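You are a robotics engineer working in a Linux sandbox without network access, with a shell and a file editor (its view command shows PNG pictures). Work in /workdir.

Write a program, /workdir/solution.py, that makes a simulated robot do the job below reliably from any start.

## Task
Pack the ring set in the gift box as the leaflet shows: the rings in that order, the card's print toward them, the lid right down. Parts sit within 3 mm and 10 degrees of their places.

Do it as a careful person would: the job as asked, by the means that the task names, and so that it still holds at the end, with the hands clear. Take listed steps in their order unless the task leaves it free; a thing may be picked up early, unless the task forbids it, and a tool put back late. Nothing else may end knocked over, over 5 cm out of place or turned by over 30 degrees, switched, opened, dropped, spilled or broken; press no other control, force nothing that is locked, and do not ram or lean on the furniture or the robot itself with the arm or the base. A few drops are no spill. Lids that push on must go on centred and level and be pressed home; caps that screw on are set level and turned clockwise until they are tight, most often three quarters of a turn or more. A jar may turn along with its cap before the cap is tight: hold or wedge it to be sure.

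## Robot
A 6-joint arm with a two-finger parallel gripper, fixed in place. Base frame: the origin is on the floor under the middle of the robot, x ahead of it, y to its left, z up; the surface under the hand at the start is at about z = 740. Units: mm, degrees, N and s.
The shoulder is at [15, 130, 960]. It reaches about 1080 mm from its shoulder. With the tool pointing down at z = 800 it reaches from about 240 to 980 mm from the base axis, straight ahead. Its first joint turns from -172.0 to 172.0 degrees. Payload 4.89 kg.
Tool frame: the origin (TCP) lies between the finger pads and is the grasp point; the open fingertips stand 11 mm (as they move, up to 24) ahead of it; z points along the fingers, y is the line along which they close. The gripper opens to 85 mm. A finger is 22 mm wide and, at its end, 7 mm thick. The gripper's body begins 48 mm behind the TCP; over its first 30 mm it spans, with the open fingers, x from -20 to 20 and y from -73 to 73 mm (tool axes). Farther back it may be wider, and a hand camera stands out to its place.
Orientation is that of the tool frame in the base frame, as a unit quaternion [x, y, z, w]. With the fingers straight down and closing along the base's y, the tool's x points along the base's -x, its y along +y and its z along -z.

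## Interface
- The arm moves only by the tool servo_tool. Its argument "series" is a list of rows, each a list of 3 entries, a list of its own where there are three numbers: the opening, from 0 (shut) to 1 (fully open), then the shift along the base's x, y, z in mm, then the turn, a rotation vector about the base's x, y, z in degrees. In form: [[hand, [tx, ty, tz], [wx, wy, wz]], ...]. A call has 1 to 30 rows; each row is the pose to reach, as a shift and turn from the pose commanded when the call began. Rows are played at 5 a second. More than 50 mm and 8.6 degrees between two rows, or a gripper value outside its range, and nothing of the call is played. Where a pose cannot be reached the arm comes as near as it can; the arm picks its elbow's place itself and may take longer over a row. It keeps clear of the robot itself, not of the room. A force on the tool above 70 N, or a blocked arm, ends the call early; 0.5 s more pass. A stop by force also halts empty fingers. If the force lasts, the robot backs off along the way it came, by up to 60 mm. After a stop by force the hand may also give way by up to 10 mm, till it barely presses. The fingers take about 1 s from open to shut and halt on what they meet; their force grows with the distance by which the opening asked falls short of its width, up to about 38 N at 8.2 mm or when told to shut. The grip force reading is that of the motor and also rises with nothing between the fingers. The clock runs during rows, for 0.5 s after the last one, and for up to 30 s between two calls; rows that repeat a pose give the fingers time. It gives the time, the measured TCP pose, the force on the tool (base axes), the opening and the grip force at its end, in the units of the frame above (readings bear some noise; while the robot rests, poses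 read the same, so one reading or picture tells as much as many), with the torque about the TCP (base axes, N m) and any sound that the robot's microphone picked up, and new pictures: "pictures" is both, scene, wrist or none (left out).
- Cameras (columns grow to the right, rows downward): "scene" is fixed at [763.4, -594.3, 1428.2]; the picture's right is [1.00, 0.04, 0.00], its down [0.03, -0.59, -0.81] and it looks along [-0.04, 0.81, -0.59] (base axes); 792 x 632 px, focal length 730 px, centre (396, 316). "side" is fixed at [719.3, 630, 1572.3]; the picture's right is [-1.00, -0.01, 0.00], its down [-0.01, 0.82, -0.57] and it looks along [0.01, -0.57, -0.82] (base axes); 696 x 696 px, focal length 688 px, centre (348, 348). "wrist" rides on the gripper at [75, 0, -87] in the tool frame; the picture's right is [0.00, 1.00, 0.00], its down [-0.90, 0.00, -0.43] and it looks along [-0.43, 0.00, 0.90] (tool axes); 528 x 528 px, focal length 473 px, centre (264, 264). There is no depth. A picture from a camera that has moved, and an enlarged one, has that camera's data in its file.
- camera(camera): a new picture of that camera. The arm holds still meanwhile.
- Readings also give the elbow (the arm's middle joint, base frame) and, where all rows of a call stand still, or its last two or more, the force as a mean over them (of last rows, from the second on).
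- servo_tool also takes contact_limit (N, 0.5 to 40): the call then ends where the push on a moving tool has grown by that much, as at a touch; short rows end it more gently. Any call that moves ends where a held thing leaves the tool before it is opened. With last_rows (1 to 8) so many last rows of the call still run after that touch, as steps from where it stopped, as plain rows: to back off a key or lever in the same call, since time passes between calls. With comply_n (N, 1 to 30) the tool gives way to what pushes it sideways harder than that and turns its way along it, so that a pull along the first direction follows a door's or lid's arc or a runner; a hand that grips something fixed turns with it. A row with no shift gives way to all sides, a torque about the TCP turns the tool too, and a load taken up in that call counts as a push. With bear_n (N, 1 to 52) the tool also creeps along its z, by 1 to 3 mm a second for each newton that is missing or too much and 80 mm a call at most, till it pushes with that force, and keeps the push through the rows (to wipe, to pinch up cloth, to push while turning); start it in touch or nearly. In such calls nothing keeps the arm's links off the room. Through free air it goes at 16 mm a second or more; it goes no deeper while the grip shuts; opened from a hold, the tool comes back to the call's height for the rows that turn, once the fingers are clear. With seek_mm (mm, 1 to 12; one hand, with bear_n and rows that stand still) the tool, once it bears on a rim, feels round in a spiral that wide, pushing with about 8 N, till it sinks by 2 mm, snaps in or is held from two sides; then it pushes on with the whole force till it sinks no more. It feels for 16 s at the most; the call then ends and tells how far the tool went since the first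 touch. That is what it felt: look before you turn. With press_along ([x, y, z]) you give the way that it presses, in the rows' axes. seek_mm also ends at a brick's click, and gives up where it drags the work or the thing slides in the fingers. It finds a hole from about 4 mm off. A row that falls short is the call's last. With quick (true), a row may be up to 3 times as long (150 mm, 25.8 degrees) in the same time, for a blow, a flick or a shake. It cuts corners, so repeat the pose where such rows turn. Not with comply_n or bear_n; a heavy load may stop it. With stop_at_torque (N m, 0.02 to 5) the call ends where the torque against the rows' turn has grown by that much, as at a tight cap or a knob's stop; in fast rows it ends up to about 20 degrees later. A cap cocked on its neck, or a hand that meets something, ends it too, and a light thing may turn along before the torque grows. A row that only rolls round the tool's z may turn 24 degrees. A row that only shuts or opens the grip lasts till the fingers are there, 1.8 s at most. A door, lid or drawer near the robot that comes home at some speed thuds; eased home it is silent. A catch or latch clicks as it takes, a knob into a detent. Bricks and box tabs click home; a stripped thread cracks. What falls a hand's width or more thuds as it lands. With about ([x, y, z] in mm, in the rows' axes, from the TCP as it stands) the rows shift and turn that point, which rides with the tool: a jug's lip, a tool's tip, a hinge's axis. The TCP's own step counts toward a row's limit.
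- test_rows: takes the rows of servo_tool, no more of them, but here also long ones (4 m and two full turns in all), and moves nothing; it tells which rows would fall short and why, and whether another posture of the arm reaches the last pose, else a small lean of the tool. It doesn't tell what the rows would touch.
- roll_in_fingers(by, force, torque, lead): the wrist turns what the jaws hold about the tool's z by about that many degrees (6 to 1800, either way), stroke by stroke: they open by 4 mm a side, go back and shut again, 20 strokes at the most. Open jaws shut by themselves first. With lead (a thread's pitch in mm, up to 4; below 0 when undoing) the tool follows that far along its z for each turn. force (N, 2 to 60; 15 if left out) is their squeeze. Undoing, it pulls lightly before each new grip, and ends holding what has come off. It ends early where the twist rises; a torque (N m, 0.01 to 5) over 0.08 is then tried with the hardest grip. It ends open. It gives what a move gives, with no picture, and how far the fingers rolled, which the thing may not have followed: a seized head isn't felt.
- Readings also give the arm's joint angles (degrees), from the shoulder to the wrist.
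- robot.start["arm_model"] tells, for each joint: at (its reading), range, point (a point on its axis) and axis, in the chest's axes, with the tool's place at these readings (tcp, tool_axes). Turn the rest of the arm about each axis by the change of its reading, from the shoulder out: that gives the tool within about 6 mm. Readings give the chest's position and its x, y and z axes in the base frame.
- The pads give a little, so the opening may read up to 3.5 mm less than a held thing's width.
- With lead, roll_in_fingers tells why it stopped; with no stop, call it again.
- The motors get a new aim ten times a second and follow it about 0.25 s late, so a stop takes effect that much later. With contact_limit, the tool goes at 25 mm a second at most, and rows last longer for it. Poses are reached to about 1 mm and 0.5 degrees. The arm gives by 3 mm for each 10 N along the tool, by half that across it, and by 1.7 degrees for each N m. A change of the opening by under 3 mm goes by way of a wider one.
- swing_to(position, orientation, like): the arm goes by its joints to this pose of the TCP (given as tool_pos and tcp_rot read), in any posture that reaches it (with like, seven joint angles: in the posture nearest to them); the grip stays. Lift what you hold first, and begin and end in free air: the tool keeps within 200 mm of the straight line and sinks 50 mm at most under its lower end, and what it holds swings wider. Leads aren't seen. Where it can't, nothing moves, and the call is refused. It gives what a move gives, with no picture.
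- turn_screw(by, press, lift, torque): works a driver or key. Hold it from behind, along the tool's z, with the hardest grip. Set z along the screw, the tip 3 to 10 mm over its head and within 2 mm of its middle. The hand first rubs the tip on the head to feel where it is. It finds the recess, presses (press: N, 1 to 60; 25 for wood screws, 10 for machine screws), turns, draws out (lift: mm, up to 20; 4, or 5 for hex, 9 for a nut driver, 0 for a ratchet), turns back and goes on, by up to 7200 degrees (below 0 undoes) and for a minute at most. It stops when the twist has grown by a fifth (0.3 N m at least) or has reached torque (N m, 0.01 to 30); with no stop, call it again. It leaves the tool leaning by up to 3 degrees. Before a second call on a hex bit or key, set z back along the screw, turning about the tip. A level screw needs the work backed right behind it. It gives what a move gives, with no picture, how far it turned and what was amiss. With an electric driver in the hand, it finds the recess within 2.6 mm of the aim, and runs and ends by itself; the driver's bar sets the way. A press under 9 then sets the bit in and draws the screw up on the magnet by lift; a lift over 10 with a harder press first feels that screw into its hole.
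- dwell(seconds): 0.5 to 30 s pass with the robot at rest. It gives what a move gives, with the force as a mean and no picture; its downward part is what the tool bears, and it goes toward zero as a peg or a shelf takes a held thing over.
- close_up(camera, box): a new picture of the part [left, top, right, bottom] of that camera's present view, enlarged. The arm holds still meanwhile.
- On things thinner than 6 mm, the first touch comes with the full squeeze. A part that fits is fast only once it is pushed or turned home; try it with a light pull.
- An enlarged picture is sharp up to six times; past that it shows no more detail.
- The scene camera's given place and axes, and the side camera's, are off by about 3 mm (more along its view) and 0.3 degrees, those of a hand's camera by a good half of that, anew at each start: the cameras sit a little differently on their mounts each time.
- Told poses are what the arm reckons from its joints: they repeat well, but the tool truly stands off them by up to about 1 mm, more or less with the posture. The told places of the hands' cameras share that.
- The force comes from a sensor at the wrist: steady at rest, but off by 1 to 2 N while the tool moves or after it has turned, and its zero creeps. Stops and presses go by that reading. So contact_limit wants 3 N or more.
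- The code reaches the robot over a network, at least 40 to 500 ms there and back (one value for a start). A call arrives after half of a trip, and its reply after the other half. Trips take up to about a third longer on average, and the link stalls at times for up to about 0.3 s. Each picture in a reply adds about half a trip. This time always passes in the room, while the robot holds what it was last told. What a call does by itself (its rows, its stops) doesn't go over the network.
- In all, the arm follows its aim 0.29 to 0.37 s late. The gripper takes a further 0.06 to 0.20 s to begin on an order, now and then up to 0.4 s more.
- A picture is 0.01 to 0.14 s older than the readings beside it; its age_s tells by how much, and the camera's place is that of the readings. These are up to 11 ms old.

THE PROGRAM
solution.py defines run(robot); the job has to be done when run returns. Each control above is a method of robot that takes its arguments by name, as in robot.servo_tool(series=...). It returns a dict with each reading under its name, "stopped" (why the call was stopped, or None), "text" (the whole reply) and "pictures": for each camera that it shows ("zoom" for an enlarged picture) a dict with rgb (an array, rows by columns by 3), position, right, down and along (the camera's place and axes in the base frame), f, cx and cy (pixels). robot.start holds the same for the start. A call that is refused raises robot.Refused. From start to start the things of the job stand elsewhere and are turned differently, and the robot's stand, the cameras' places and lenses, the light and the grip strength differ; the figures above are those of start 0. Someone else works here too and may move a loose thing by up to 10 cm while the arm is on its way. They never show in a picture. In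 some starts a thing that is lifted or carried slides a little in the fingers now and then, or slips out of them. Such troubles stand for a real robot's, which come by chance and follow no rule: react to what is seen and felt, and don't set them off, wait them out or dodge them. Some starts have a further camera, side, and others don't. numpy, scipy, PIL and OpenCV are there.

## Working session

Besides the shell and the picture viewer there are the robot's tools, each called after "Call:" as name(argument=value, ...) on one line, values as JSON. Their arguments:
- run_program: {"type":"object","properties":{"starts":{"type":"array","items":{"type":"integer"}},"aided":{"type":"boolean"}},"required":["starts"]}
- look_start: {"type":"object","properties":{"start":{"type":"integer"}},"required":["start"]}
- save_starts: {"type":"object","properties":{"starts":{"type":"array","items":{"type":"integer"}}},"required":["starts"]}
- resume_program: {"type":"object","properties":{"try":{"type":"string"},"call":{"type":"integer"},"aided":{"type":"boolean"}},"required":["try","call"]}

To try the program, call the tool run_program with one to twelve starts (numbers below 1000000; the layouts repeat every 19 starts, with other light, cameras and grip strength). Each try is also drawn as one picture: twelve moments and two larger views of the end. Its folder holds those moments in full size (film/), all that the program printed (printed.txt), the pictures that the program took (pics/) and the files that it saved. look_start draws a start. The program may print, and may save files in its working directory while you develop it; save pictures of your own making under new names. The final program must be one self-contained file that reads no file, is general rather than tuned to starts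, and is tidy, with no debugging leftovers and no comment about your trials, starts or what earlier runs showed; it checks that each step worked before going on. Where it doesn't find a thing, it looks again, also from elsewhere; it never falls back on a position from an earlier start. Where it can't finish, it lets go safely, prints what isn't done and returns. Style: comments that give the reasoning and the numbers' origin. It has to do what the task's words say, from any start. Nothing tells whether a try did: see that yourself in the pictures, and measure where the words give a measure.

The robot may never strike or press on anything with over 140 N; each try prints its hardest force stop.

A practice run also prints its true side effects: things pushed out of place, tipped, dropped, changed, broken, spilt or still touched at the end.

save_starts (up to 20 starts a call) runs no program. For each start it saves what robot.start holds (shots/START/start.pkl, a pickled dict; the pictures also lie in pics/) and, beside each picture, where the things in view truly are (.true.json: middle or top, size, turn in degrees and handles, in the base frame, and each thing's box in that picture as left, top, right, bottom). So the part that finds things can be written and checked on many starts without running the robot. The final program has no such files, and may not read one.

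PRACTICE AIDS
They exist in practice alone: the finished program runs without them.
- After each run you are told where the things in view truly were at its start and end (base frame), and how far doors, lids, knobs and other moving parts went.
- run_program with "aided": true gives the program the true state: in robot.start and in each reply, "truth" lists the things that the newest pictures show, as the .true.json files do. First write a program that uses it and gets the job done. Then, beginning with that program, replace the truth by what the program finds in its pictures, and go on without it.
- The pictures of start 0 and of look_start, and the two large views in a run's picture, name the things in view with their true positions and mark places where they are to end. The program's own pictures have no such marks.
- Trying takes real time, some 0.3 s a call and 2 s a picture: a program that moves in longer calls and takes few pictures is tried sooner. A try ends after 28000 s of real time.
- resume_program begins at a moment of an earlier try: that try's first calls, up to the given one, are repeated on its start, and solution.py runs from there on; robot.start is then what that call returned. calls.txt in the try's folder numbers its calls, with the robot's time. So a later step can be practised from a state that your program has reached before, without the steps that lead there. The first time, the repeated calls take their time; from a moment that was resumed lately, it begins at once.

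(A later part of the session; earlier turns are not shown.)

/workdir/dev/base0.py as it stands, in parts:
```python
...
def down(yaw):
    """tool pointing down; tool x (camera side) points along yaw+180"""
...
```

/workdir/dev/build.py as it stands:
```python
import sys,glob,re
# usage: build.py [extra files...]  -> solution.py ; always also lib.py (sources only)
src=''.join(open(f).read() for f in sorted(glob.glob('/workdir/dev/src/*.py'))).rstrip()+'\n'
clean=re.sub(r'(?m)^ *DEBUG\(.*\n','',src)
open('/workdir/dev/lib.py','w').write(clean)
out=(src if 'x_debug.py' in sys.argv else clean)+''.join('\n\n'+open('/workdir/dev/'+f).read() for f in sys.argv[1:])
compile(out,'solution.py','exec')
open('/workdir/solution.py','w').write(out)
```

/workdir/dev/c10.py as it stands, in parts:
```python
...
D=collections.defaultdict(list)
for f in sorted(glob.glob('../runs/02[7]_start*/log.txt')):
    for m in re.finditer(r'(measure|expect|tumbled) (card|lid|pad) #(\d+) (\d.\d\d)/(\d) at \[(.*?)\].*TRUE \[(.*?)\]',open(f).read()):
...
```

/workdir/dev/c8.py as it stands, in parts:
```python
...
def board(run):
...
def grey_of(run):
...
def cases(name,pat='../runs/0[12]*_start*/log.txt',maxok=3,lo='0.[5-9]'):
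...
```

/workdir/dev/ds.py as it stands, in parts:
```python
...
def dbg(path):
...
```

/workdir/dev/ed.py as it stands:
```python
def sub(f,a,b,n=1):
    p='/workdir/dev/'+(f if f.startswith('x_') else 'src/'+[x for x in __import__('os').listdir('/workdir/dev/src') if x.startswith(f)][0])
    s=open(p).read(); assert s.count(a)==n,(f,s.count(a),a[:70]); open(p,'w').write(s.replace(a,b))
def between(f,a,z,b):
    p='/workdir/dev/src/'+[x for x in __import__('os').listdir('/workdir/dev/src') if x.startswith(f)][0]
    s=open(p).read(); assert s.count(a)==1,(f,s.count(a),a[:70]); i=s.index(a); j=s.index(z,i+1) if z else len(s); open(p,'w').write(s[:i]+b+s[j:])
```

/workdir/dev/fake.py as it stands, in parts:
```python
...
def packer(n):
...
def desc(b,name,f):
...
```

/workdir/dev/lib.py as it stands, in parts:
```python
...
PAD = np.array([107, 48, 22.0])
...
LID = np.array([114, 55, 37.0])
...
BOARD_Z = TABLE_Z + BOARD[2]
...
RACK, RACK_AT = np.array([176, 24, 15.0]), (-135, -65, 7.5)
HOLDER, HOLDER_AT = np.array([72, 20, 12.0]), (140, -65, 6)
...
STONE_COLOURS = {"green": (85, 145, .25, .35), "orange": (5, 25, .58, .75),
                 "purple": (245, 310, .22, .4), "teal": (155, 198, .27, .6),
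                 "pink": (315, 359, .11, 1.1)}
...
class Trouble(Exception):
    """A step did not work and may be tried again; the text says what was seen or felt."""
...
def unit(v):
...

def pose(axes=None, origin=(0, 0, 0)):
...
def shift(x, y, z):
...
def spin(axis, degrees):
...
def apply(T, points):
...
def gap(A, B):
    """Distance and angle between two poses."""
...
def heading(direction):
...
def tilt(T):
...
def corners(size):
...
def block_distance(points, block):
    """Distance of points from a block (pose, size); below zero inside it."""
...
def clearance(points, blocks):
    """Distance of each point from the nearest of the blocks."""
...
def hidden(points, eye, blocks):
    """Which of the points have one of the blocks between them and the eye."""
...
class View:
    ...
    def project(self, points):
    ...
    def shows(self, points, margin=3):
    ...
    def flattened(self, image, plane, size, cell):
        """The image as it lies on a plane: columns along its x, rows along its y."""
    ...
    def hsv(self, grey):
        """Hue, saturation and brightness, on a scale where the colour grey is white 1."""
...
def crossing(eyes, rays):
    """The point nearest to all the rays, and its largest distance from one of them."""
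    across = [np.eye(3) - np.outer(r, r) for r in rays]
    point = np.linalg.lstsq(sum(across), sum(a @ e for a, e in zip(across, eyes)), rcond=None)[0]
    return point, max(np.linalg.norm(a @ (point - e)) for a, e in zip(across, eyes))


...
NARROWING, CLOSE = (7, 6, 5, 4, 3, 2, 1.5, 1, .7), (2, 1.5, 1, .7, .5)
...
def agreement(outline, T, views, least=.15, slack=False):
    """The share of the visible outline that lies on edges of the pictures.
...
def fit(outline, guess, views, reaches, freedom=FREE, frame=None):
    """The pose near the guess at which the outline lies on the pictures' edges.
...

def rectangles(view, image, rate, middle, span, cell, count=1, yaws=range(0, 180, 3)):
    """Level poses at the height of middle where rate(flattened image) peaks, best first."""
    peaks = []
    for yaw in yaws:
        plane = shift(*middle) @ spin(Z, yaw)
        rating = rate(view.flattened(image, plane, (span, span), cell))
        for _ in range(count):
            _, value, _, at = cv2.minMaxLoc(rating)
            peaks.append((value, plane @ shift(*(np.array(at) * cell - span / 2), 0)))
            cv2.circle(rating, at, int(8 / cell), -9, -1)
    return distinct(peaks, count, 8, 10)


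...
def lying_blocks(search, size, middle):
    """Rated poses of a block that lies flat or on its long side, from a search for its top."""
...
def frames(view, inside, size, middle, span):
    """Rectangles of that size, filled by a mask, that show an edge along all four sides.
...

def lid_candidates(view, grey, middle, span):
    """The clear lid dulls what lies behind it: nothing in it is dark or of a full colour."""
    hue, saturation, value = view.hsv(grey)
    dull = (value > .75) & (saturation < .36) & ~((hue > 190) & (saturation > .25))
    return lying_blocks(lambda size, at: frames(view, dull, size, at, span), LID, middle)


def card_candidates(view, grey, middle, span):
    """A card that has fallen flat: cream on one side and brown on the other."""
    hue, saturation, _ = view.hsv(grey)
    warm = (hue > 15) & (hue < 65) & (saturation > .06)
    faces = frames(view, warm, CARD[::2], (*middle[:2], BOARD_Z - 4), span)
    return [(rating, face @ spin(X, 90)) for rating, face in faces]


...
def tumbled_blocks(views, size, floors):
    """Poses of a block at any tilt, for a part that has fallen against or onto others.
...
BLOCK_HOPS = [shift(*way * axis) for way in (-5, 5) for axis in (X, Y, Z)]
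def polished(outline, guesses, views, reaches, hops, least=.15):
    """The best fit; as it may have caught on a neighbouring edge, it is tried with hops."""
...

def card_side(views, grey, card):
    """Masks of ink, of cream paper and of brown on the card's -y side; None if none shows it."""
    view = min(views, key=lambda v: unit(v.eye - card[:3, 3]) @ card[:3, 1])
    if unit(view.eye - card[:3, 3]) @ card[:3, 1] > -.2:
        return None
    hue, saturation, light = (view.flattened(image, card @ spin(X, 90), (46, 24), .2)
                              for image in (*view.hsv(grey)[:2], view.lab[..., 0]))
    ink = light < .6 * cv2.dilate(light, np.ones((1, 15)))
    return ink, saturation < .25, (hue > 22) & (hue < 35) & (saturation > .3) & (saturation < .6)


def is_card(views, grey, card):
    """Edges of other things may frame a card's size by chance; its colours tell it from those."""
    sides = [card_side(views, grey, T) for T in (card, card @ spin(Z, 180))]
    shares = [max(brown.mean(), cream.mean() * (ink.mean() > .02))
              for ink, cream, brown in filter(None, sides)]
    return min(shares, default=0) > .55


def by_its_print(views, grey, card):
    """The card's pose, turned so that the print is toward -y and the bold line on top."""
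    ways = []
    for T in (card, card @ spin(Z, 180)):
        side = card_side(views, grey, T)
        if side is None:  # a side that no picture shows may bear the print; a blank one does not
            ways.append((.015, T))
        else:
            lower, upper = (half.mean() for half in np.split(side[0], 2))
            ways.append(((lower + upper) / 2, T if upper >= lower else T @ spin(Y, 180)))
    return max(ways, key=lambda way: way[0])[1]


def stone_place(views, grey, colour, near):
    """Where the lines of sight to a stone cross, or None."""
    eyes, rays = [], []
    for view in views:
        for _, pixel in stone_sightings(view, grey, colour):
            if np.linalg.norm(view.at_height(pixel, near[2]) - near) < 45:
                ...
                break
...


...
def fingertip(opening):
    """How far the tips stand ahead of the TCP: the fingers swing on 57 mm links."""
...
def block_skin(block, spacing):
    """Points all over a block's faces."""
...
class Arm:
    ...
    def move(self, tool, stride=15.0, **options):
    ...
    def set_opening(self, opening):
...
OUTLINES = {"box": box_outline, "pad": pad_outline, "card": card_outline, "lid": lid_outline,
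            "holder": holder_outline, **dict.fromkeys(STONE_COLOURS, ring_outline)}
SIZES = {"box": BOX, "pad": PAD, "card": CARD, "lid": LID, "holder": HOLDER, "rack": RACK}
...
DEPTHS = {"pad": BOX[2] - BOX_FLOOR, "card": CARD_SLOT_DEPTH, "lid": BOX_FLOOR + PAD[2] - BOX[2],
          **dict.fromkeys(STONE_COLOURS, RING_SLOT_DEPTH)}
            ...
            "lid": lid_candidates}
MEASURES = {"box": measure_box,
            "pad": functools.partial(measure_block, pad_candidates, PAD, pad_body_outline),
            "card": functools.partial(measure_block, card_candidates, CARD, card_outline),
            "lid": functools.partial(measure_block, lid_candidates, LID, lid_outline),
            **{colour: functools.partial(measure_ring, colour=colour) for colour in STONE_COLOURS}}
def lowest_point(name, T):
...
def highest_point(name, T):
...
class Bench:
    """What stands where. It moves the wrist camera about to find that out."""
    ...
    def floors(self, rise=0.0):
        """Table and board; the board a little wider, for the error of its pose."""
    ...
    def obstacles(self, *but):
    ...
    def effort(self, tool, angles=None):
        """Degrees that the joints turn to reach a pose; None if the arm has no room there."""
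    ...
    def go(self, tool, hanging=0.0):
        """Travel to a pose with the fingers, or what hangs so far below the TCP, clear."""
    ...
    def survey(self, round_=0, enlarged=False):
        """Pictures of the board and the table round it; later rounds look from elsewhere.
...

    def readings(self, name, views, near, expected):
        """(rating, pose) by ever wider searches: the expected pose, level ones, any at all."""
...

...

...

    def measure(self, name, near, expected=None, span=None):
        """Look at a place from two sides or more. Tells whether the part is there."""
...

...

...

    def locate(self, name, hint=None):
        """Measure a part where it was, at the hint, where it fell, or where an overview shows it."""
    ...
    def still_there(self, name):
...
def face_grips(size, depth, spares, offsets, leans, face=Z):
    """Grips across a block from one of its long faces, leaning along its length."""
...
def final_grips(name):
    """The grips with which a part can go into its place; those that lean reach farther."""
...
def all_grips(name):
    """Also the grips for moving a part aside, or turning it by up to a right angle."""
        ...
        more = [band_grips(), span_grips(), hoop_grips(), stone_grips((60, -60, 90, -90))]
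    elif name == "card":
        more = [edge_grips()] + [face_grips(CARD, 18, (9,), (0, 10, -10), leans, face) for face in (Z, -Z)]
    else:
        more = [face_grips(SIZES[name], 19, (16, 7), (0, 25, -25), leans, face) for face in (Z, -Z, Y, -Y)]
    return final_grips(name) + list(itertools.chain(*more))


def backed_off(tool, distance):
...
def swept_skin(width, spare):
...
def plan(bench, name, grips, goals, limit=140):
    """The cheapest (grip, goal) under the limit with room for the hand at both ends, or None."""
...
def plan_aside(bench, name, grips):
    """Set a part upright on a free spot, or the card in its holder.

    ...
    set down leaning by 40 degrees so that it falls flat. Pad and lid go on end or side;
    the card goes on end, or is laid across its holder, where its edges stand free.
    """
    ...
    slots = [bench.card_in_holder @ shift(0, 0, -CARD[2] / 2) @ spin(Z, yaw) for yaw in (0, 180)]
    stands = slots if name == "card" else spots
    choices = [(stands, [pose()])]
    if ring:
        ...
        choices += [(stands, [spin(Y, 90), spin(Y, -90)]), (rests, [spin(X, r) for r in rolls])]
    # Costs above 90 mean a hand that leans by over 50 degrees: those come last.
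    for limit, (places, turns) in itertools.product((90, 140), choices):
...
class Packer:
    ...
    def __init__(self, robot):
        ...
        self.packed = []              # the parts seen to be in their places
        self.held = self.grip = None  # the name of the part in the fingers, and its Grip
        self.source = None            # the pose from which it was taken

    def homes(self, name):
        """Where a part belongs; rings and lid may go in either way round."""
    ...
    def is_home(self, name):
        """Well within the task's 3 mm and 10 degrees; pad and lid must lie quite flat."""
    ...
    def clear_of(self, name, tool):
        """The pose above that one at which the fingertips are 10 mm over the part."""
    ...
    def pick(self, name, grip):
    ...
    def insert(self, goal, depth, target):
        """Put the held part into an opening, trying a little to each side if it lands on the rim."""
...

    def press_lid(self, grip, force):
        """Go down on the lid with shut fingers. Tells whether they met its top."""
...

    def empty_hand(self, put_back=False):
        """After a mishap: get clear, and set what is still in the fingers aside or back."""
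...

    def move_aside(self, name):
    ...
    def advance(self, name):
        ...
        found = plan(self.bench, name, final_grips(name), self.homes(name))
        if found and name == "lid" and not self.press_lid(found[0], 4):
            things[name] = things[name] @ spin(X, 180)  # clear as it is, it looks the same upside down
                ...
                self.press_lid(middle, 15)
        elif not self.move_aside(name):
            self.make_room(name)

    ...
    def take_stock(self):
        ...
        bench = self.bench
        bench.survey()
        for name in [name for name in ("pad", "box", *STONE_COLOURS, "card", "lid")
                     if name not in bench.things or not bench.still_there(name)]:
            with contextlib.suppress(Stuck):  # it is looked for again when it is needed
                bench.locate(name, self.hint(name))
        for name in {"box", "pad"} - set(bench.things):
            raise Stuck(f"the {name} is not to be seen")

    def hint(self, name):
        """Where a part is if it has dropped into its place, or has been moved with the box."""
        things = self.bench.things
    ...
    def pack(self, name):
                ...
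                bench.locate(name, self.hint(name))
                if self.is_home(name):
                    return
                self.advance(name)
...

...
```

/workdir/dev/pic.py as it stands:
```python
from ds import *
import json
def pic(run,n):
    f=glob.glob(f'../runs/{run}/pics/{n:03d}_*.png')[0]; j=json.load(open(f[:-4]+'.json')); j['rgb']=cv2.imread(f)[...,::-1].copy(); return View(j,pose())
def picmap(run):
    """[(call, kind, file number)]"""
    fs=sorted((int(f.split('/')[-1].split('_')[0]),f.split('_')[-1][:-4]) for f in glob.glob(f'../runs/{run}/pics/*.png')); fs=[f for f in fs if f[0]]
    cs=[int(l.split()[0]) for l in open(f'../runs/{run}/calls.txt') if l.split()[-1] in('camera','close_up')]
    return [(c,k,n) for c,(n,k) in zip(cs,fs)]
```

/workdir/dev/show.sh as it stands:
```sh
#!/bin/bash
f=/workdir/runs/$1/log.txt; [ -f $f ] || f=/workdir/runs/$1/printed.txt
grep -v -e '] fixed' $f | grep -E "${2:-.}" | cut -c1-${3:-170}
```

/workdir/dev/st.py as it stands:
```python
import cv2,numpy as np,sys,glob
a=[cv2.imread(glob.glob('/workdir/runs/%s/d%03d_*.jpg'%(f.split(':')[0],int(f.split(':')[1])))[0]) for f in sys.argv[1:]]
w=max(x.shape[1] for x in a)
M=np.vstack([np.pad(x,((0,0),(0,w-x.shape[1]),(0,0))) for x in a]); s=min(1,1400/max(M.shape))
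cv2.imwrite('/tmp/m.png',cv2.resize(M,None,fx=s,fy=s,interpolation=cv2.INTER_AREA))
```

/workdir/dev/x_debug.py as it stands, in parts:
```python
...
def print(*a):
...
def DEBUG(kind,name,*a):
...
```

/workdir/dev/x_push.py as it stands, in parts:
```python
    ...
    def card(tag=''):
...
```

View /tmp/m.png

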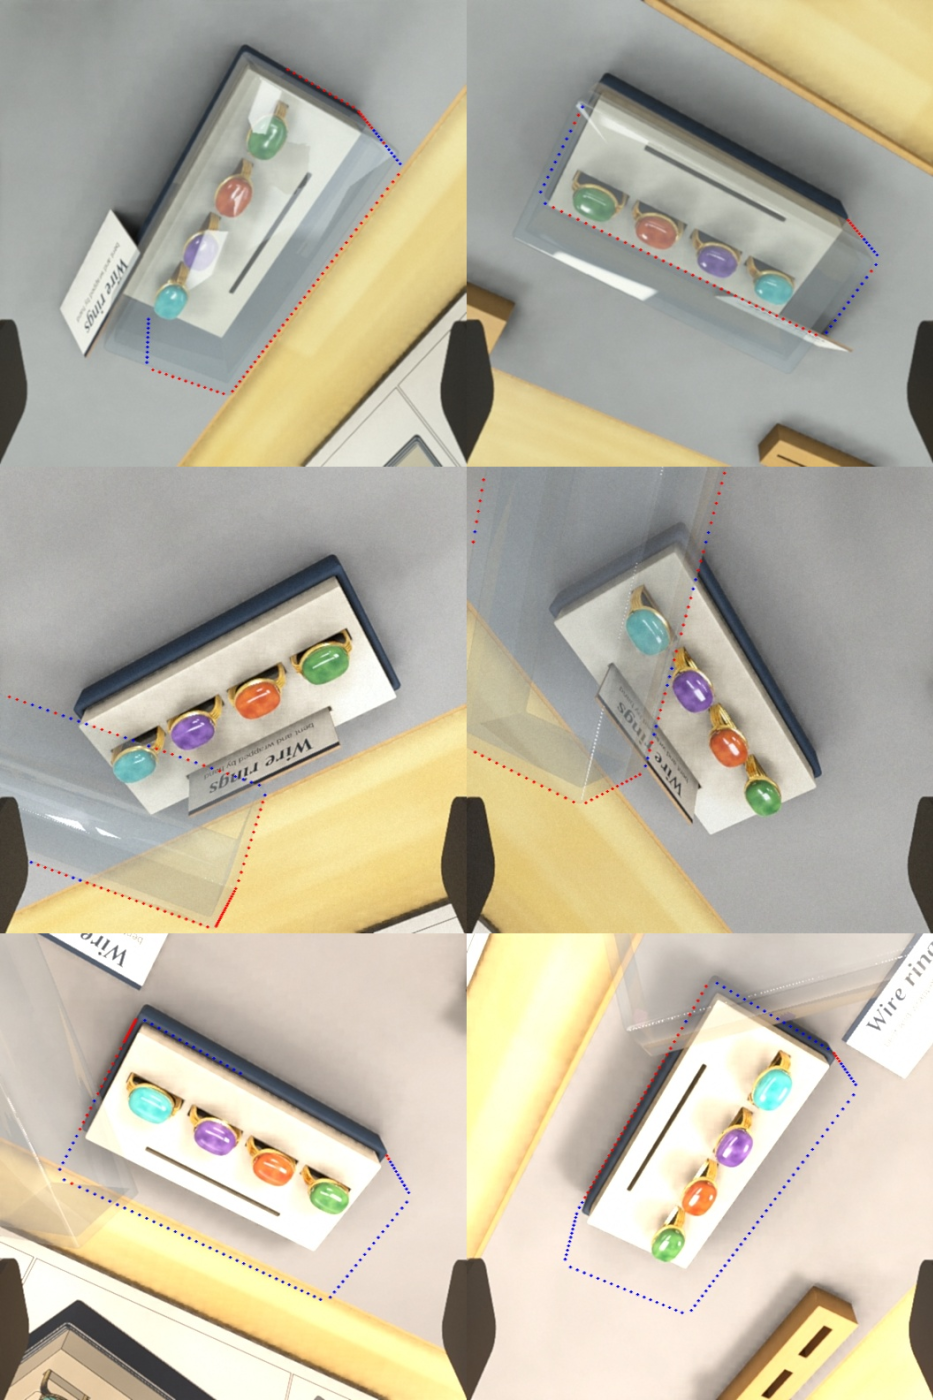

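```bash
cd /workdir/dev; cp -r src src_v3; cat > e_tmp.py <<'EOF'
from ed import *
sub('30','''def rectangles(view''','''def is_dull(hue, saturation, value):
    """The clear lid dulls what lies behind it: nothing in it is dark or of a full colour."""
    return (value > .75) & (saturation < .36) & ~((hue > 190) & (saturation > .25))


def rectangles(view''')
between('30','def lid_candidates','def card_candidates','''def lid_candidates(view, grey, middle, span):
    dull = is_dull(*view.hsv(grey))
    return lying_blocks(lambda size, at: frames(view, dull, size, at, span), LID, middle)


''')
sub('30','''def card_side(''','''def is_pale(views, grey, T, size):
    """Whether a block looks like pad or lid: the box has nearly their size, but is dark blue."""
    points, pale = apply(T, block_skin((pose(), size - 8), 4)), []
    for view in views:
        seen = points[view.shows(points) & ~hidden(points, view.eye, view.blocks)]
        columns, rows = np.int32(view.project(seen)).T
        pale.extend(is_dull(*view.hsv(grey))[rows, columns])
    return sum(pale) > .75 * len(pale)


def card_side(''')
between('50','    def readings(','    def measure(','''    def has_room(self, name, T):
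        """Whether a block can be at that pose without being sunk into something else."""
        fixtures = [(self.things[fixed], SIZES[fixed]) for fixed in ("rack", "holder")]
        box = self.things.get("box", pose())[:3, 3]
        return (clearance(apply(T, corners(SIZES[name])), self.floors()).min() > -4
                and clearance(T[:3, 3], fixtures) > -2
                and (name == "pad" or block_distance(box, (T, SIZES[name])) > 0))

    def readings(self, name, views, near, expected):
        """(rating, pose) by ever wider searches: the expected pose, level ones, any at all.

        The wider the search, the better a wrong pose may agree by chance, and the more
        is taken off its rating.
        """
        outline = pad_body_outline if name == "pad" else OUTLINES[name]

        def rate(T):
            if T is None:
                return 0
            if name in STONE_COLOURS:  # known by its stone's colour, even if a slot hides the rest
                return agreement(outline, T, views, slack=True)
            likely = self.has_room(name, T) and (is_card(views, self.grey, T) if name == "card" else
                                                 is_pale(views, self.grey, T, SIZES[name]))
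            return agreement(outline, T, views, .5, slack=True) if likely else 0

        if expected is not None:
            T = fit(outline, expected, views, NARROWING[4:] + (.5,), (1, 1, 1, 3, 3, 3))
            DEBUG("expect", name, rate(T), T, views, expected)
            yield rate(T) + .08, T
        _, T = MEASURES[name](views, self.grey, near)
        DEBUG("measure", name, rate(T), T, views)
        yield rate(T), T
        if name in ("pad", "card", "lid"):
            fits = [fit(outline, guess, views, NARROWING[3:])
                    for guess in tumbled_blocks(views, SIZES[name], self.floors())]
            _, T = polished(outline, sorted(fits, key=rate)[-1:], views, CLOSE, BLOCK_HOPS, .6)
            DEBUG("tumbled", name, rate(T), T, views)
            yield rate(T) - .1, T

''')
EOF
python3 e_tmp.py; python3 build.py; cat fake.py | head -40; grep -h -E "tumbled card #[0-9]+ 0\.(79|[89])" ../runs/027_*/log.txt -H | sed 's/..\/runs\/027_//; s/\/log.txt//' | cut -c1-150
```

```text
from ds import *
import json
KEY={'box':'blue gift box','pad':'ring pad','card':'care card','lid':'clear lid'}
class R:
    def __init__(s,n): s.start=pickle.load(open(f'../shots/{n}/start.pkl','rb'))
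try: TH=pickle.load(open('things.pkl','rb'))
except Exception:
    TH={}
    for s in range(19,38):
        d=data(s); S=views(d,'survey',CAL[s]); B=d['board']; TR=d['pics'][-1]['truth']; th={}
        grey=np.median(S[1].flattened(S[1].rgb,B,(300,180),3).reshape(-1,3),0)
        for n in ('green','orange','purple','teal','pad','lid'):
            k=KEY.get(n,n+' stone ring'); V=views(d,KEY.get(n,n),CAL[s]); r,T=MEASURES[n](V,grey,np.array(TR[k]['centre'])); th[n]=by_its_slots(V,T) if n=='pad' else T
            if n in KEY: print(s,n,round(r,2),(th[n][:3,3]-TR[k]['centre']),round(heading(th[n][:3,0])-TR[k]['yaw']),round(tilt(th[n])),TR[k]['tilt'])
        TH[s-19]=(B,find_leaflet(views(d,'leaflet',CAL[s])[0],grey,B),th,grey)
    pickle.dump(TH,open('things.pkl','wb'))
def packer(n):
    p=Packer(R(n)); b=p.bench; b.board,b.leaflet,th,b.grey=TH[n]; b.things=dict(th); B=b.board
    b.things.update(box=B@shift(0,40,8),rack=B@shift(*RACK_AT),holder=B@shift(*HOLDER_AT),pink=B@shift(-135,-65,16.6)); b.things['card']=b.card_in_holder
    p.order=['green','orange','purple','teal']; return p
def desc(b,name,f):
    if not f: return 'NONE'
    g,goal=f; return 'w%.0f c%.0f s%.0f/%.0f->%.0f'%(g.width,g.cost,180-tilt(b.things[name]@g.tool),180-tilt(goal@g.tool),tilt(goal))
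start58:[343 634s] tumbled card #47 0.92/2 at [793.8 -54.1 762.8] yaw 135.0 tilt 131.9 TRUE [795.0, -54.0, 763.0] -45.0 132
start58:[1031 1316s] tumbled card #167 0.97/2 at [798.3 -51.5 760.7] yaw -45.0 tilt 121.3 TRUE [799.0, -51.0, 761.0] -45.0 121
start63:[338 764s] tumbled card #47 0.90/2 at [800.3 -49.5 831. ] yaw -44.8 tilt 0.8 TRUE [862.0, 18.0, 752.0] -43.0 90
start63:[376 878s] tumbled card #65 0.81/2 at [699.2  72.1 778.9] yaw 136.6 tilt 148.1 TRUE [862.0, 18.0, 752.0] -43.0 90
start63:[481 1245s] tumbled card #127 0.83/2 at [698.2  93.8 809.2] yaw 135.0 tilt 29.6 TRUE [862.0, 18.0, 752.0] -43.0 90
start63:[486 1259s] tumbled card #130 0.82/2 at [668.6  89.2 760.3] yaw -45.0 tilt 138.1 TRUE [862.0, 18.0, 752.0] -43.0 90
start63:[532 1404s] tumbled card #151 0.81/2 at [691.5 116.1 805.3] yaw -45.0 tilt 39.2 TRUE [862.0, 18.0, 752.0] -43.0 90
start64:[61 123s] tumbled card #9 0.89/2 at [ 851.8 -142.5  752.9] yaw 134.9 tilt 169.0 TRUE [856.0, -134.0, 771.0] -45.0 0
start64:[96 213s] tumbled card #18 0.84/2 at [ 855.9 -134.5  771.5] yaw 135.0 tilt 178.3 TRUE [856.0, -134.0, 771.0] -45.0 0
start64:[440 961s] tumbled card #105 0.94/2 at [854.3 -26.3 766.2] yaw 135.0 tilt 150.1 TRUE [855.0, -26.0, 766.0] -45.0 30
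start73:[438 874s] tumbled card #86 0.82/3 at [816.9  80.1 766.3] yaw 46.2 tilt 152.6 TRUE [817.0, 81.0, 766.0] 46.0 27
start73:[517 989s] tumbled card #100 0.91/2 at [818.9 -25.9 784.6] yaw 21.5 tilt 90.2 TRUE [819.0, -25.0, 785.0] 45.0 90
start73:[540 1038s] tumbled card #105 0.90/2 at [816.2 -32.9 770.8] yaw 46.1 tilt 89.9 TRUE [816.0, -33.0, 771.0] 46.0 90
start73:[616 1154s] tumbled card #118 0.96/2 at [816.7 -32.3 771.2] yaw 44.6 tilt 90.0 TRUE [817.0, -32.0, 772.0] -135.0 90
start73:[685 1276s] tumbled card #131 0.97/2 at [816.9 -32.  771.4] yaw -133.7 tilt 90.1 TRUE [817.0, -31.0, 772.0] 46.0 90
start73:[826 1458s] tumbled card #156 0.96/2 at [817.1 -33.  771.2] yaw 46.3 tilt 90.0 TRUE [817.0, -32.0, 772.0] -134.0 90
start73:[889 1560s] tumbled card #167 0.97/2 at [817.1 -31.7 771.5] yaw 46.6 tilt 90.1 TRUE [817.0, -31.0, 772.0] 47.0 90
start74:[432 983s] tumbled card #77 0.79/2 at [801.9 104.8 835.1] yaw 135.1 tilt 100.6 TRUE [792.0, 13.0, 752.0] -45.0 90
start74:[436 995s] tumbled card #80 0.86/2 at [873.4  70.3 794.1] yaw -45.1 tilt 6.8 TRUE [792.0, 13.0, 752.0] -45.0 90
start74:[521 1281s] tumbled card #117 0.80/2 at [612.3  96.7 752.5] yaw -45.3 tilt 167.4 TRUE [792.0, 13.0, 752.0] -45.0 90
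start74:[529 1305s] tumbled card #123 0.79/2 at [814.8 156.3 782.3] yaw -45.3 tilt 140.1 TRUE [792.0, 13.0, 752.0] -45.0 90
start74:[557 1378s] tumbled card #133 0.79/2 at [814.2 157.2 782. ] yaw -45.2 tilt 140.0 TRUE [792.0, 13.0, 752.0] -45.0 90
start74:[562 1391s] tumbled card #136 0.79/2 at [814.  175.4 826.2] yaw 130.3 tilt 24.1 TRUE [792.0, 13.0, 752.0] -45.0 90
start74:[588 1481s] tumbled card #149 0.83/2 at [805.2 150.2 808.2] yaw -45.6 tilt 145.0 TRUE [792.0, 13.0, 752.0] -45.0 90
start74:[593 1494s] tumbled card #152 0.92/2 at [826.5 203.6 873.4] yaw 16.5 tilt 101.3 TRUE [792.0, 13.0, 752.0] -45.0 90
start74:[730 1911s] tumbled card #216 0.81/2 at [763.  116.  789.8] yaw 134.9 tilt 41.3 TRUE [792.0, 13.0, 752.0] -45.0 90
start74:[774 2044s] tumbled card #236 0.94/3 at [791.4  13.2 752.8] yaw -44.9 tilt 91.4 TRUE [792.0, 13.0, 752.0] -45.0 90
start76:[554 1040s] tumbled card #91 0.86/2 at [849.3 169.9 788.4] yaw 133.8 tilt 50.1 TRUE [848.0, 169.0, 789.0] -46.0 50
```

```bash
cd /workdir/dev; python3 st.py 027_start63:47 027_start64:9 027_start74:80 027_start74:152; ./show.sh 027_start64 'card' | head -12
```

```text
[56 110s] stock card w 85.1 0.1 F [9.8, 0.6, -8.0]
[61 123s] expect card #7 0.00/2 at [ 856.  -134.2  771.2] yaw -45.2 tilt 1.2 TRUE [856.0, -134.0, 771.0] -45.0 0 d [-0.04 -0.14  0.56 -1.17  0.17 -0.2 ]
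[61 123s] measure card #8 0.00/2 at [ 851.  -149.9  740.1] yaw 134.9 tilt 89.0 TRUE [856.0, -134.0, 771.0] -45.0 0
[61 123s] tumbled card #9 0.89/2 at [ 851.8 -142.5  752.9] yaw 134.9 tilt 169.0 TRUE [856.0, -134.0, 771.0] -45.0 0
[91 199s] stock card w 84.8 0.0 F [11.4, 0.3, -9.1]
[96 213s] expect card #16 0.23/2 at [ 851.3 -143.   752.3] yaw 135.0 tilt 166.9 TRUE [856.0, -134.0, 771.0] -45.0 0 d [ 0.03 -0.84  0.41 -2.11  0.12 -0.11]
[96 213s] measure card #17 0.50/2 at [ 856.3 -125.4  752.3] yaw 135.0 tilt 88.9 TRUE [856.0, -134.0, 771.0] -45.0 0
[96 213s] tumbled card #18 0.84/2 at [ 855.9 -134.5  771.5] yaw 135.0 tilt 178.3 TRUE [856.0, -134.0, 771.0] -45.0 0
[336 635s] expect card #50 0.85/2 at [ 856.  -134.4  771.3] yaw -45.0 tilt 1.3 TRUE [856.0, -134.0, 771.0] -45.0 0 d [ 0.04  0.11 -0.22 -0.39 -0.11 -0.06]
[336 635s] home card [ 140.63 -121.2   -11.38    1.32    0.2     0.06] w 85.1 0.2 F [15.1, 1.3, -12.7]
[336 635s] plan card 10 w 1.1 spare 7 cost 0 slants 1 0 goal [842.49  50.76 782.67]
[339 640s] last card #51 0.89/1 at [ 856.3 -134.1  771.3] yaw -45.0 tilt 1.3 TRUE [856.0, -134.0, 771.0] -45.0 0 d [-0.01  0.45  0.   -0.    0.   -0.02]
```

View /tmp/m.png

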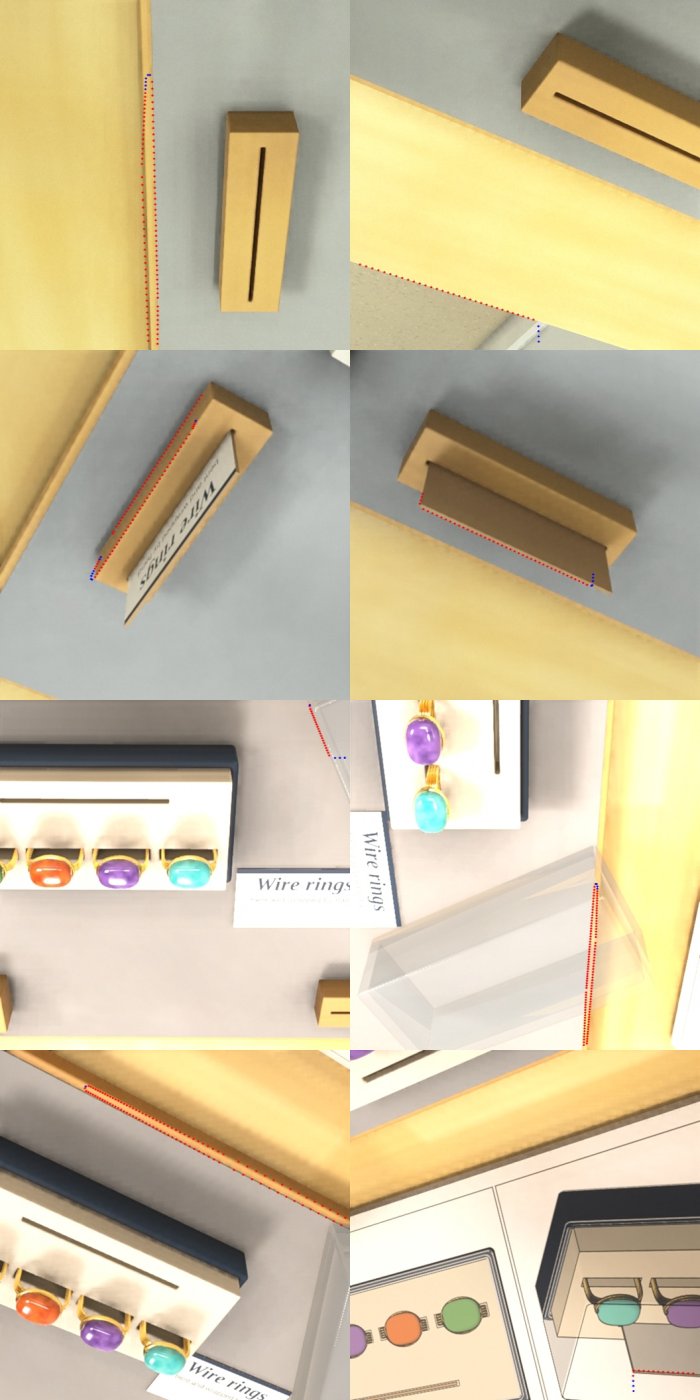

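```bash
cd /workdir/dev; cat > c11.py <<'EOF'
from c8 import *
rows=[]
for run,n,kind,r,d,T,V,g in cases('card',maxok=3,lo='0.[05-9]'):
    if d>3: continue
    for S in (T,T@spin(Z,180)):
        v=min(V,key=lambda v: unit(v.eye-S[:3,3])@S[:3,1]); c=unit(v.eye-S[:3,3])@S[:3,1]
        if c>-.2: continue
        h,s,va,L=(v.flattened(im,S@spin(X,90),(46,24),.2) for im in (*v.hsv(g),v.lab[...,0]))
        ink=(L<.6*cv2.dilate(L,np.ones((1,15)))).mean()
        rows.append((int(run[9:]),n,c,ink,np.median(h),np.median(s),np.median(va)))
rows=np.array(rows); fr=rows[:,5]<.27
for a in (rows[fr],rows[~fr]): print(len(a)); print(np.percentile(a,[0,2,5,50,95,98,100],axis=0))
print(rows[(rows[:,0]==64)&(rows[:,1]==7)])
EOF
python3 c11.py
```

```text
102
[[ 39.     5.    -1.     0.01  27.62   0.01   0.77]
 [ 39.04   7.    -0.99   0.02  28.3    0.01   0.86]
 [ 41.1    7.    -0.83   0.03  28.65   0.02   0.92]
 [ 61.    28.5   -0.47   0.07  33.03   0.12   1.27]
 [ 75.   105.    -0.28   0.1  209.36   0.16   1.67]
 [ 75.98 167.    -0.28   0.1  223.86   0.17   1.74]
 [ 76.   236.    -0.27   0.11 318.83   0.17   1.78]]
96
[[ 39.     5.    -0.99   0.    29.71   0.37   0.38]
 [ 39.     7.    -0.93   0.    29.81   0.39   0.66]
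 [ 41.     7.    -0.5    0.    29.93   0.44   0.69]
 [ 61.    25.5   -0.31   0.    30.73   0.47   0.85]
 [ 75.    74.    -0.29   0.    32.37   0.5    1.13]
 [ 76.   101.8   -0.28   0.    32.78   0.52   1.35]
 [ 76.   156.    -0.23   0.04  33.46   0.53   1.49]]
[[64.    7.   -0.3   0.02 29.93  0.12  1.18]
 [64.    7.   -0.47  0.   30.16  0.46  0.74]]
```

```bash
cd /workdir/dev; cat > e_tmp.py <<'EOF'
from ed import *
between('30','def card_side(','def stone_place(','''def card_side(views, grey, card):
    """Masks of ink, of cream paper and of brown on the card's -y side; None if none shows it."""
    facing = [(unit(card[:3, 3] - view.eye) @ card[:3, 1], view) for view in views
              if view.shows(apply(card, corners((46, 0, 24)))).all()]
    squareness, view = max(facing, key=lambda pair: pair[0], default=(0, None))
    if squareness < .2:
        return None
    hue, saturation, light = (view.flattened(image, card @ spin(X, 90), (46, 24), .2)
                              for image in (*view.hsv(grey)[:2], view.lab[..., 0]))
    ink = light < .7 * cv2.dilate(light, np.ones((1, 15)))
    return ink, saturation < .25, (hue > 22) & (hue < 36) & (saturation > .3) & (saturation < .6)


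def is_card(views, grey, card):
    """Edges of other things may frame a card's size by chance; its colours tell it from those."""
    sides = [card_side(views, grey, T) for T in (card, card @ spin(Z, 180))]
    shares = [max(brown.mean(), cream.mean() * (ink.mean() > .015))
              for ink, cream, brown in filter(None, sides)]
    return min(shares, default=0) > .55


def by_its_print(views, grey, card):
    """The card's pose, turned so that the cream side is toward -y and the bold line on top."""
    ways = []
    for T in (card, card @ spin(Z, 180)):
        side = card_side(views, grey, T)
        if side is None:  # a side that no picture shows may be the cream one; a brown one is not
            ways.append((.4, T))
        else:
            lower, upper = (half.mean() for half in np.split(side[0], 2))
            ways.append((side[1].mean(), T if upper >= lower else T @ spin(Y, 180)))
    return max(ways, key=lambda way: way[0])[1]


''')
sub('50','''        """Whether a block can be at that pose without being sunk into something else."""
''','''        """Whether a block at that pose rests on something without being sunk into it."""
        block, floors = (T, SIZES[name]), self.floors()
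''')
sub('50','''        return (clearance(apply(T, corners(SIZES[name])), self.floors()).min() > -4
                and clearance(T[:3, 3], fixtures) > -2
                and (name == "pad" or block_distance(box, (T, SIZES[name])) > 0))
''','''        return (clearance(block_skin(block, 8), floors).min() > -4
                and lowest_point(name, T) < BOARD_Z + 55  # the top of the packed set
                and clearance(T[:3, 3], fixtures) > -2
                and (name == "pad" or block_distance(box, block) > 0))
''')
EOF
python3 e_tmp.py; python3 build.py; cat > c11.py <<'EOF'
from c8 import *
rows=[];bad=[]
for run,n,kind,r,d,T,V,g in cases('card',maxok=30,lo='0.[05-9]'):
    if d>4:
        b=Bench(None); b.board=B=board(run); b.things=dict(rack=B@shift(*RACK_AT),holder=B@shift(*HOLDER_AT),box=B@shift(0,40,8))
        if r>.7 and is_card(V,g,T) and b.has_room('card',T): print('bad',run,n,kind,r,len(V),T[:3,3])
        continue
    if not is_card(V,g,T): print('not card',run,n)
    P=by_its_print(V,g,T)
    if tilt(T)<8 or tilt(T)>172:
        s=card_side(V,g,P)
        if s is None: print('unseen',run,n); continue
        rows.append([h.mean() for h in np.split(s[0],2)]+[s[0][:60].mean()/s[0][60:].mean(),s[1].mean(),tilt(P),heading(P[:3,0])])
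print(len(rows));np.set_printoptions(precision=3);print(np.percentile(rows,[0,2,50,98,100],axis=0))
EOF
python3 c11.py
```

```text
bad 016_start70 59 measure 0.704699007924698 3 [789.78 -64.73 751.88]
bad 027_start64 85 tumbled 0.7365351345048763 2 [833.96  75.79 812.88]
not card 027_start64 105
not card 027_start69 84
bad 027_start72 9 tumbled 0.7071720407841188 2 [754.01 -94.16 772.07]
not card 027_start74 234
not card 027_start74 236
152
[[  0.      0.073   0.      0.802   0.043 -45.503]
 [  0.      0.089   0.      0.809   0.093 -45.358]
 [  0.014   0.166   0.087   0.844   1.232 -44.897]
 [  0.059   0.205   0.291   1.      3.913 -44.583]
 [  0.064   0.209   0.319   1.    178.17  135.142]]
```

```bash
cd /workdir/dev; sed -i "s/        rows.append(\[h.mean/        if tilt(P)>10 or heading(P[:3,0])>0: print('odd',run,n,tilt(P),heading(P[:3,0]),[h.mean() for h in np.split(s[0],2)])\n        rows.append([h.mean/" c11.py; python3 c11.py | grep odd; cat > c12.py <<'EOF'
from c8 import *
from fake import packer,desc
def setup(run,n):
    p=packer(int(run[9:])%19); b=p.bench; b.board=B=board(run); b.grey=grey_of(run)
    b.things=dict(rack=B@shift(*RACK_AT),holder=B@shift(*HOLDER_AT),box=B@shift(0,40,8)); b.things['pad']=p.homes('pad')[0]
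    for k in p.order+['card']: b.things[k]=p.homes(k)[0]
    return p,b,dbg(f'../runs/{run}/d{n:03d}.pkl')
if __name__=='__main__':
  p,b,(name,r,T,V,_)=setup('027_start64',121)
  for r,T in b.readings('lid',V,p.homes('lid')[0][:3,3],p.homes('lid')[0]): print(r,T[:3,3],tilt(T))
  p,b,(name,r,T,V,_)=setup('027_start76',214); b.things['lid']=T; print(T)
  print(desc(b,'lid',plan(b,'lid',final_grips('lid'),p.homes('lid'))),desc(b,'lid',plan_aside(b,'lid',all_grips('lid'))))
  for g in final_grips('lid')[:10]:
    pts=apply(T@g.tool,swept_skin(g.width,g.spare)); print(g.cost,clearance(pts,b.floors()).min(),clearance(pts,b.obstacles('lid')).min(),clearance(pts,b.obstacles('lid')[:1]).min(),b.effort(T@g.tool))
EOF
python3 c12.py
```

```text
odd 027_start75 175 178.17008749675807 -44.59632213332692 [np.float64(0.0009420289855072464), np.float64(0.08637681159420289)]
odd 027_start76 117 0.9438744429435759 135.14158249467934 [np.float64(0.0007246376811594203), np.float64(0.12702898550724637)]
0.5878470663486752 [831.21  38.39 786.2 ] 2.827745433129518
0 [837.89  46.76 782.38] 96.87650166594517
0.49703240563893036 [831.25  42.39 792.39] 6.028234433908748
[[ -0.01   0.88   0.48 877.97]
 [ -0.98   0.09  -0.19 139.23]
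 [ -0.21  -0.47   0.86 792.41]
 [  0.     0.     0.     1.  ]]
NONE NONE
0.0 20.47762732069225 10.62065424015376 109.17425118693438 None
10.0 20.436721403454044 10.62065424015376 109.17425118693438 None
12.0 17.960831925157777 10.801978432109445 115.3958772263 None
22.0 17.91992600791957 10.801978432109445 115.3958772263 None
12.0 22.994422716226723 10.531564695240334 102.95262514756882 None
22.0 22.953516798988517 10.531564695240334 102.95262514756882 None
25.0 15.234303579995412 18.68637145924671 122.13597210227937 None
35.0 15.19339766275732 18.68637145924671 122.13597210227937 None
25.0 25.720951061389087 12.687236336451452 96.21253027158943 None
35.0 25.680045144150995 12.687236336451452 96.21253027158943 None
```

```bash
cd /workdir/dev; grep -h -A3 "lowered lid" ../runs/01[456]_*/log.txt | grep -E "pressed|lowered|home" | cut -c1-110 | head -30
```

```text
[497 1096s] lowered lid [-0.3   0.02  0.44  0.18  0.33  0.06] w 54.7 14.3 F [-0.8, -0.2, 1.1]
[503 1110s] pressed lid [ 0.1   0.11 11.18 -0.07 -0.38  0.15] w 0.0 16.0 F [0.6, 0.4, 1.5]
[348 623s] lowered lid [-0.25  0.56  0.56 -0.01 -0.11 -0.11] w 54.8 42.2 F [0.0, -1.0, 0.6]
[354 636s] pressed lid [ 0.15 -0.2  12.06 -0.24  0.09  0.06] w 0.0 32.9 F [-0.4, 0.0, 2.1]
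[366 740s] lowered lid [ 0.49 -0.09  0.68  0.2  -0.34 -0.27] w 55.2 12.0 F [0.0, -0.8, 0.9]
[372 755s] pressed lid [-0.48  0.37 12.05 -0.03  0.15 -0.26] w 0.0 17.9 F [-0.1, -0.2, 2.0]
[392 711s] lowered lid [-0.06 -0.04  1.55 -0.02 -0.33 -0.41] w 55.1 18.9 F [0.5, 0.5, -0.1]
[399 726s] pressed lid [-0.33 -0.46 11.5   0.29  0.09  0.39] w 0.0 22.1 F [0.1, 0.5, 1.6]
[481 983s] lowered lid [-0.3  -0.43  0.4   0.01  0.04 -0.24] w 55.2 19.4 F [0.1, -0.7, 1.4]
[487 997s] pressed lid [ 0.56  0.55 11.32  0.26 -0.27 -0.26] w 0.0 25.9 F [0.0, 0.5, 2.0]
[405 848s] lowered lid [ 0.27  0.09  1.14 -0.22  0.24  0.07] w 54.7 20.2 F [0.4, 0.3, 0.3]
[411 862s] pressed lid [ 0.22 -0.14 11.24 -0.12  0.15  0.04] w 0.0 28.2 F [-0.5, 0.0, 1.7]
[388 697s] lowered lid [ 0.02 -0.45  0.38  0.33  0.25  0.32] w 54.8 25.8 F [0.4, 0.5, 0.9]
[394 710s] pressed lid [ 0.96  0.38 10.94 -0.15  0.17  0.13] w 0.0 34.0 F [0.3, 0.1, 1.4]
[419 810s] lowered lid [ 0.26  0.01  0.01 -0.01  0.01 -0.17] w 54.7 17.8 F [-0.2, 0.7, 0.9]
[425 824s] pressed lid [-0.16  0.1  11.59  0.01 -0.01  0.2 ] w 0.0 21.8 F [-0.6, -0.2, 0.8]
[372 663s] lowered lid [-0.19 -0.46  0.38 -0.09  0.11 -0.16] w 55.3 40.7 F [0.6, -0.4, 1.1]
[378 676s] pressed lid [ 0.54  0.19 10.97  0.02  0.04 -0.03] w 0.0 33.4 F [0.0, -0.1, 2.1]
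[399 809s] lowered lid [ 0.3  -0.08  0.61  0.02 -0.08 -0.  ] w 54.9 16.8 F [-1.1, 0.9, 0.5]
[405 822s] pressed lid [ 0.15  0.07 11.51 -0.18  0.27  0.09] w 0.0 22.7 F [0.3, -0.5, 2.3]
[434 796s] lowered lid [ 0.23 -0.23  0.2   0.11 -0.03  0.21] w 55.1 12.5 F [0.0, 0.2, 1.1]
[440 809s] pressed lid [-0.25  0.59 11.68 -0.31 -0.14  0.05] w 0.0 10.9 F [0.4, -0.1, 1.9]
[473 1035s] lowered lid [-0.31 -0.22  0.06 -0.07  0.   -0.03] w 54.8 15.1 F [0.7, -0.6, 1.2]
[499 1099s] lowered lid [ 0.17  0.12  0.04 -0.08 -0.01 -0.12] w 54.8 15.0 F [-0.4, 0.3, -0.8]
[507 1112s] home card [-186.36 -119.36  -26.75    0.03  101.62  148.49] w 85.1 0.1 F [-1.3, 0.0, 2.0]
[525 1145s] lowered lid [ 0.7   0.24  0.46 -0.17 -0.11 -0.16] w 55.1 14.9 F [-0.2, -0.3, 0.9]
[555 1220s] lowered lid [-0.11 -0.08  0.1   0.02 -0.04 -0.09] w 55.1 15.2 F [0.1, -0.1, 0.9]
[563 1233s] home card [-186.32 -119.15  -26.93   -0.02  102.58  147.8 ] w 85.1 0.2 F [0.4, -0.1, 2.5]
[581 1266s] lowered lid [-0.21  0.21  0.64  0.06  0.25  0.2 ] w 55.1 15.8 F [0.7, 0.8, 1.0]
[607 1327s] lowered lid [-0.05  0.07  0.07 -0.   -0.1  -0.18] w 54.8 15.7 F [-0.2, -0.2, 1.1]
```

```bash
cd /workdir/dev; cat > e_tmp.py <<'EOF'
from ed import *
between('60','    def press_lid(','    def empty_hand(','''    def touch_lid(self, tool, force):
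        """Go down on the lid with shut fingers. Gives their tips' height, or None with no touch."""
        arm, above = self.arm, self.clear_of("lid", tool)
        arm.set_opening(0)
        self.bench.go(above)
        met = arm.move(tool, 1.5, contact_limit=force)
        height = apply(arm.measured, Z * fingertip(0))[2]
        DEBUG("pressed", "lid", height)
        arm.move(above, 6)
        return height if met else None

    def press_lid_home(self):
        """Press on the lid's middle. Tells whether its top is then felt to be right down."""
        things, home = self.bench.things, self.homes("lid")[0]
        tool = min((home @ grip.tool for grip in face_grips(LID, 8, (0,), (0,), (0,))),
                   key=lambda T: gap(T, self.arm.aim)[1])
        height = self.touch_lid(tool, 15)
        if height is None:
            raise Trouble("the lid is not felt on the box")
        proud = height - highest_point("lid", home)
        things["lid"] = shift(0, 0, proud) @ things["lid"]
        return abs(proud) < 2

''')
between('60','        if found and name == "lid" and not','        elif not self.move_aside(name)','''        if found and name == "lid" and not self.touch_lid(things[name] @ found[0].tool, 4):
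            things[name] = things[name] @ spin(X, 180)  # clear as it is, it looks the same upside down
        elif found:
            self.pick(name, found[0])
            self.insert(found[1], DEPTHS[name], "box" if name == "pad" else "pad")
''')
sub('60','''                if self.is_home(name):
''','''                if self.is_home(name) and (name != "lid" or self.press_lid_home()):
''')
between('60','        bench.survey()\n','        for name in {"box", "pad"}','''        bench.survey()
        names = [name for name in ("pad", "box", *STONE_COLOURS, "card", "lid")
                 if not (bench.still_there(name) if name in bench.things else name in self.unseen)]
        for name in names:
            DEBUG("stock", name)
            try:
                bench.locate(name, self.hint(name))
            except Stuck:  # it is looked for again when it is needed
                self.unseen.add(name)
''')
sub('60','''        self.held = self.grip = None ''','''        self.unseen = set()           # the things that were looked for in vain
        self.held = self.grip = None ''')
between('60','    else:\n        across =','    # Costs above 90','''    elif name == "card":
        top = bench.things["holder"] @ shift(0, 0, HOLDER[2] / 2)
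        choices += [([top @ spin(Z, 90), top @ spin(Z, -90)], [spin(X, 90), spin(X, -90)])]
    else:
        choices += [(spots, [spin(Y, 90), spin(Y, -90)]),
                    (spots, [spin(X, roll) for roll in (90, -90, 180)])]
''')
sub('60','''    stands = slots if name == "card" else spots
    choices = [(stands, [pose()])]''','''    choices = [(slots if name == "card" else spots, [pose()])]''')
sub('60','the card goes on end, or is laid across','the card is laid across')
sub('50','''        def rate(T):
            if T is None:
                return 0
            if name in STONE_COLOURS:  # known by its stone's colour, even if a slot hides the rest
                return agreement(outline, T, views, slack=True)
            likely = self.has_room(name, T) and (is_card(views, self.grey, T) if name == "card" else
                                                 is_pale(views, self.grey, T, SIZES[name]))
            return agreement(outline, T, views, .5, slack=True) if likely else 0
''','''        def rate(T):
            if T is None:
                return 0
            if name in STONE_COLOURS:  # known by its stone's colour, even if a slot hides the rest
                return agreement(outline, T, views, slack=True)
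            likely = self.has_room(name, T) and LOOKS[name](views, self.grey, T)
            return agreement(outline, T, views, .5, slack=True) if likely else 0
''')
sub('50','''MEASURES = {''','''LOOKS = {"box": lambda *_: True, "pad": functools.partial(is_pale, PAD), "card": is_card,
         "lid": functools.partial(is_pale, LID)}
MEASURES = {''')
sub('50','''(name == "pad" or block''','''(name in ("pad", "box") or block''')
sub('30','is_pale(views, grey, T, size)','is_pale(size, views, grey, T)')
EOF
python3 e_tmp.py; python3 build.py x_debug.py
```

```text
(no output)
```

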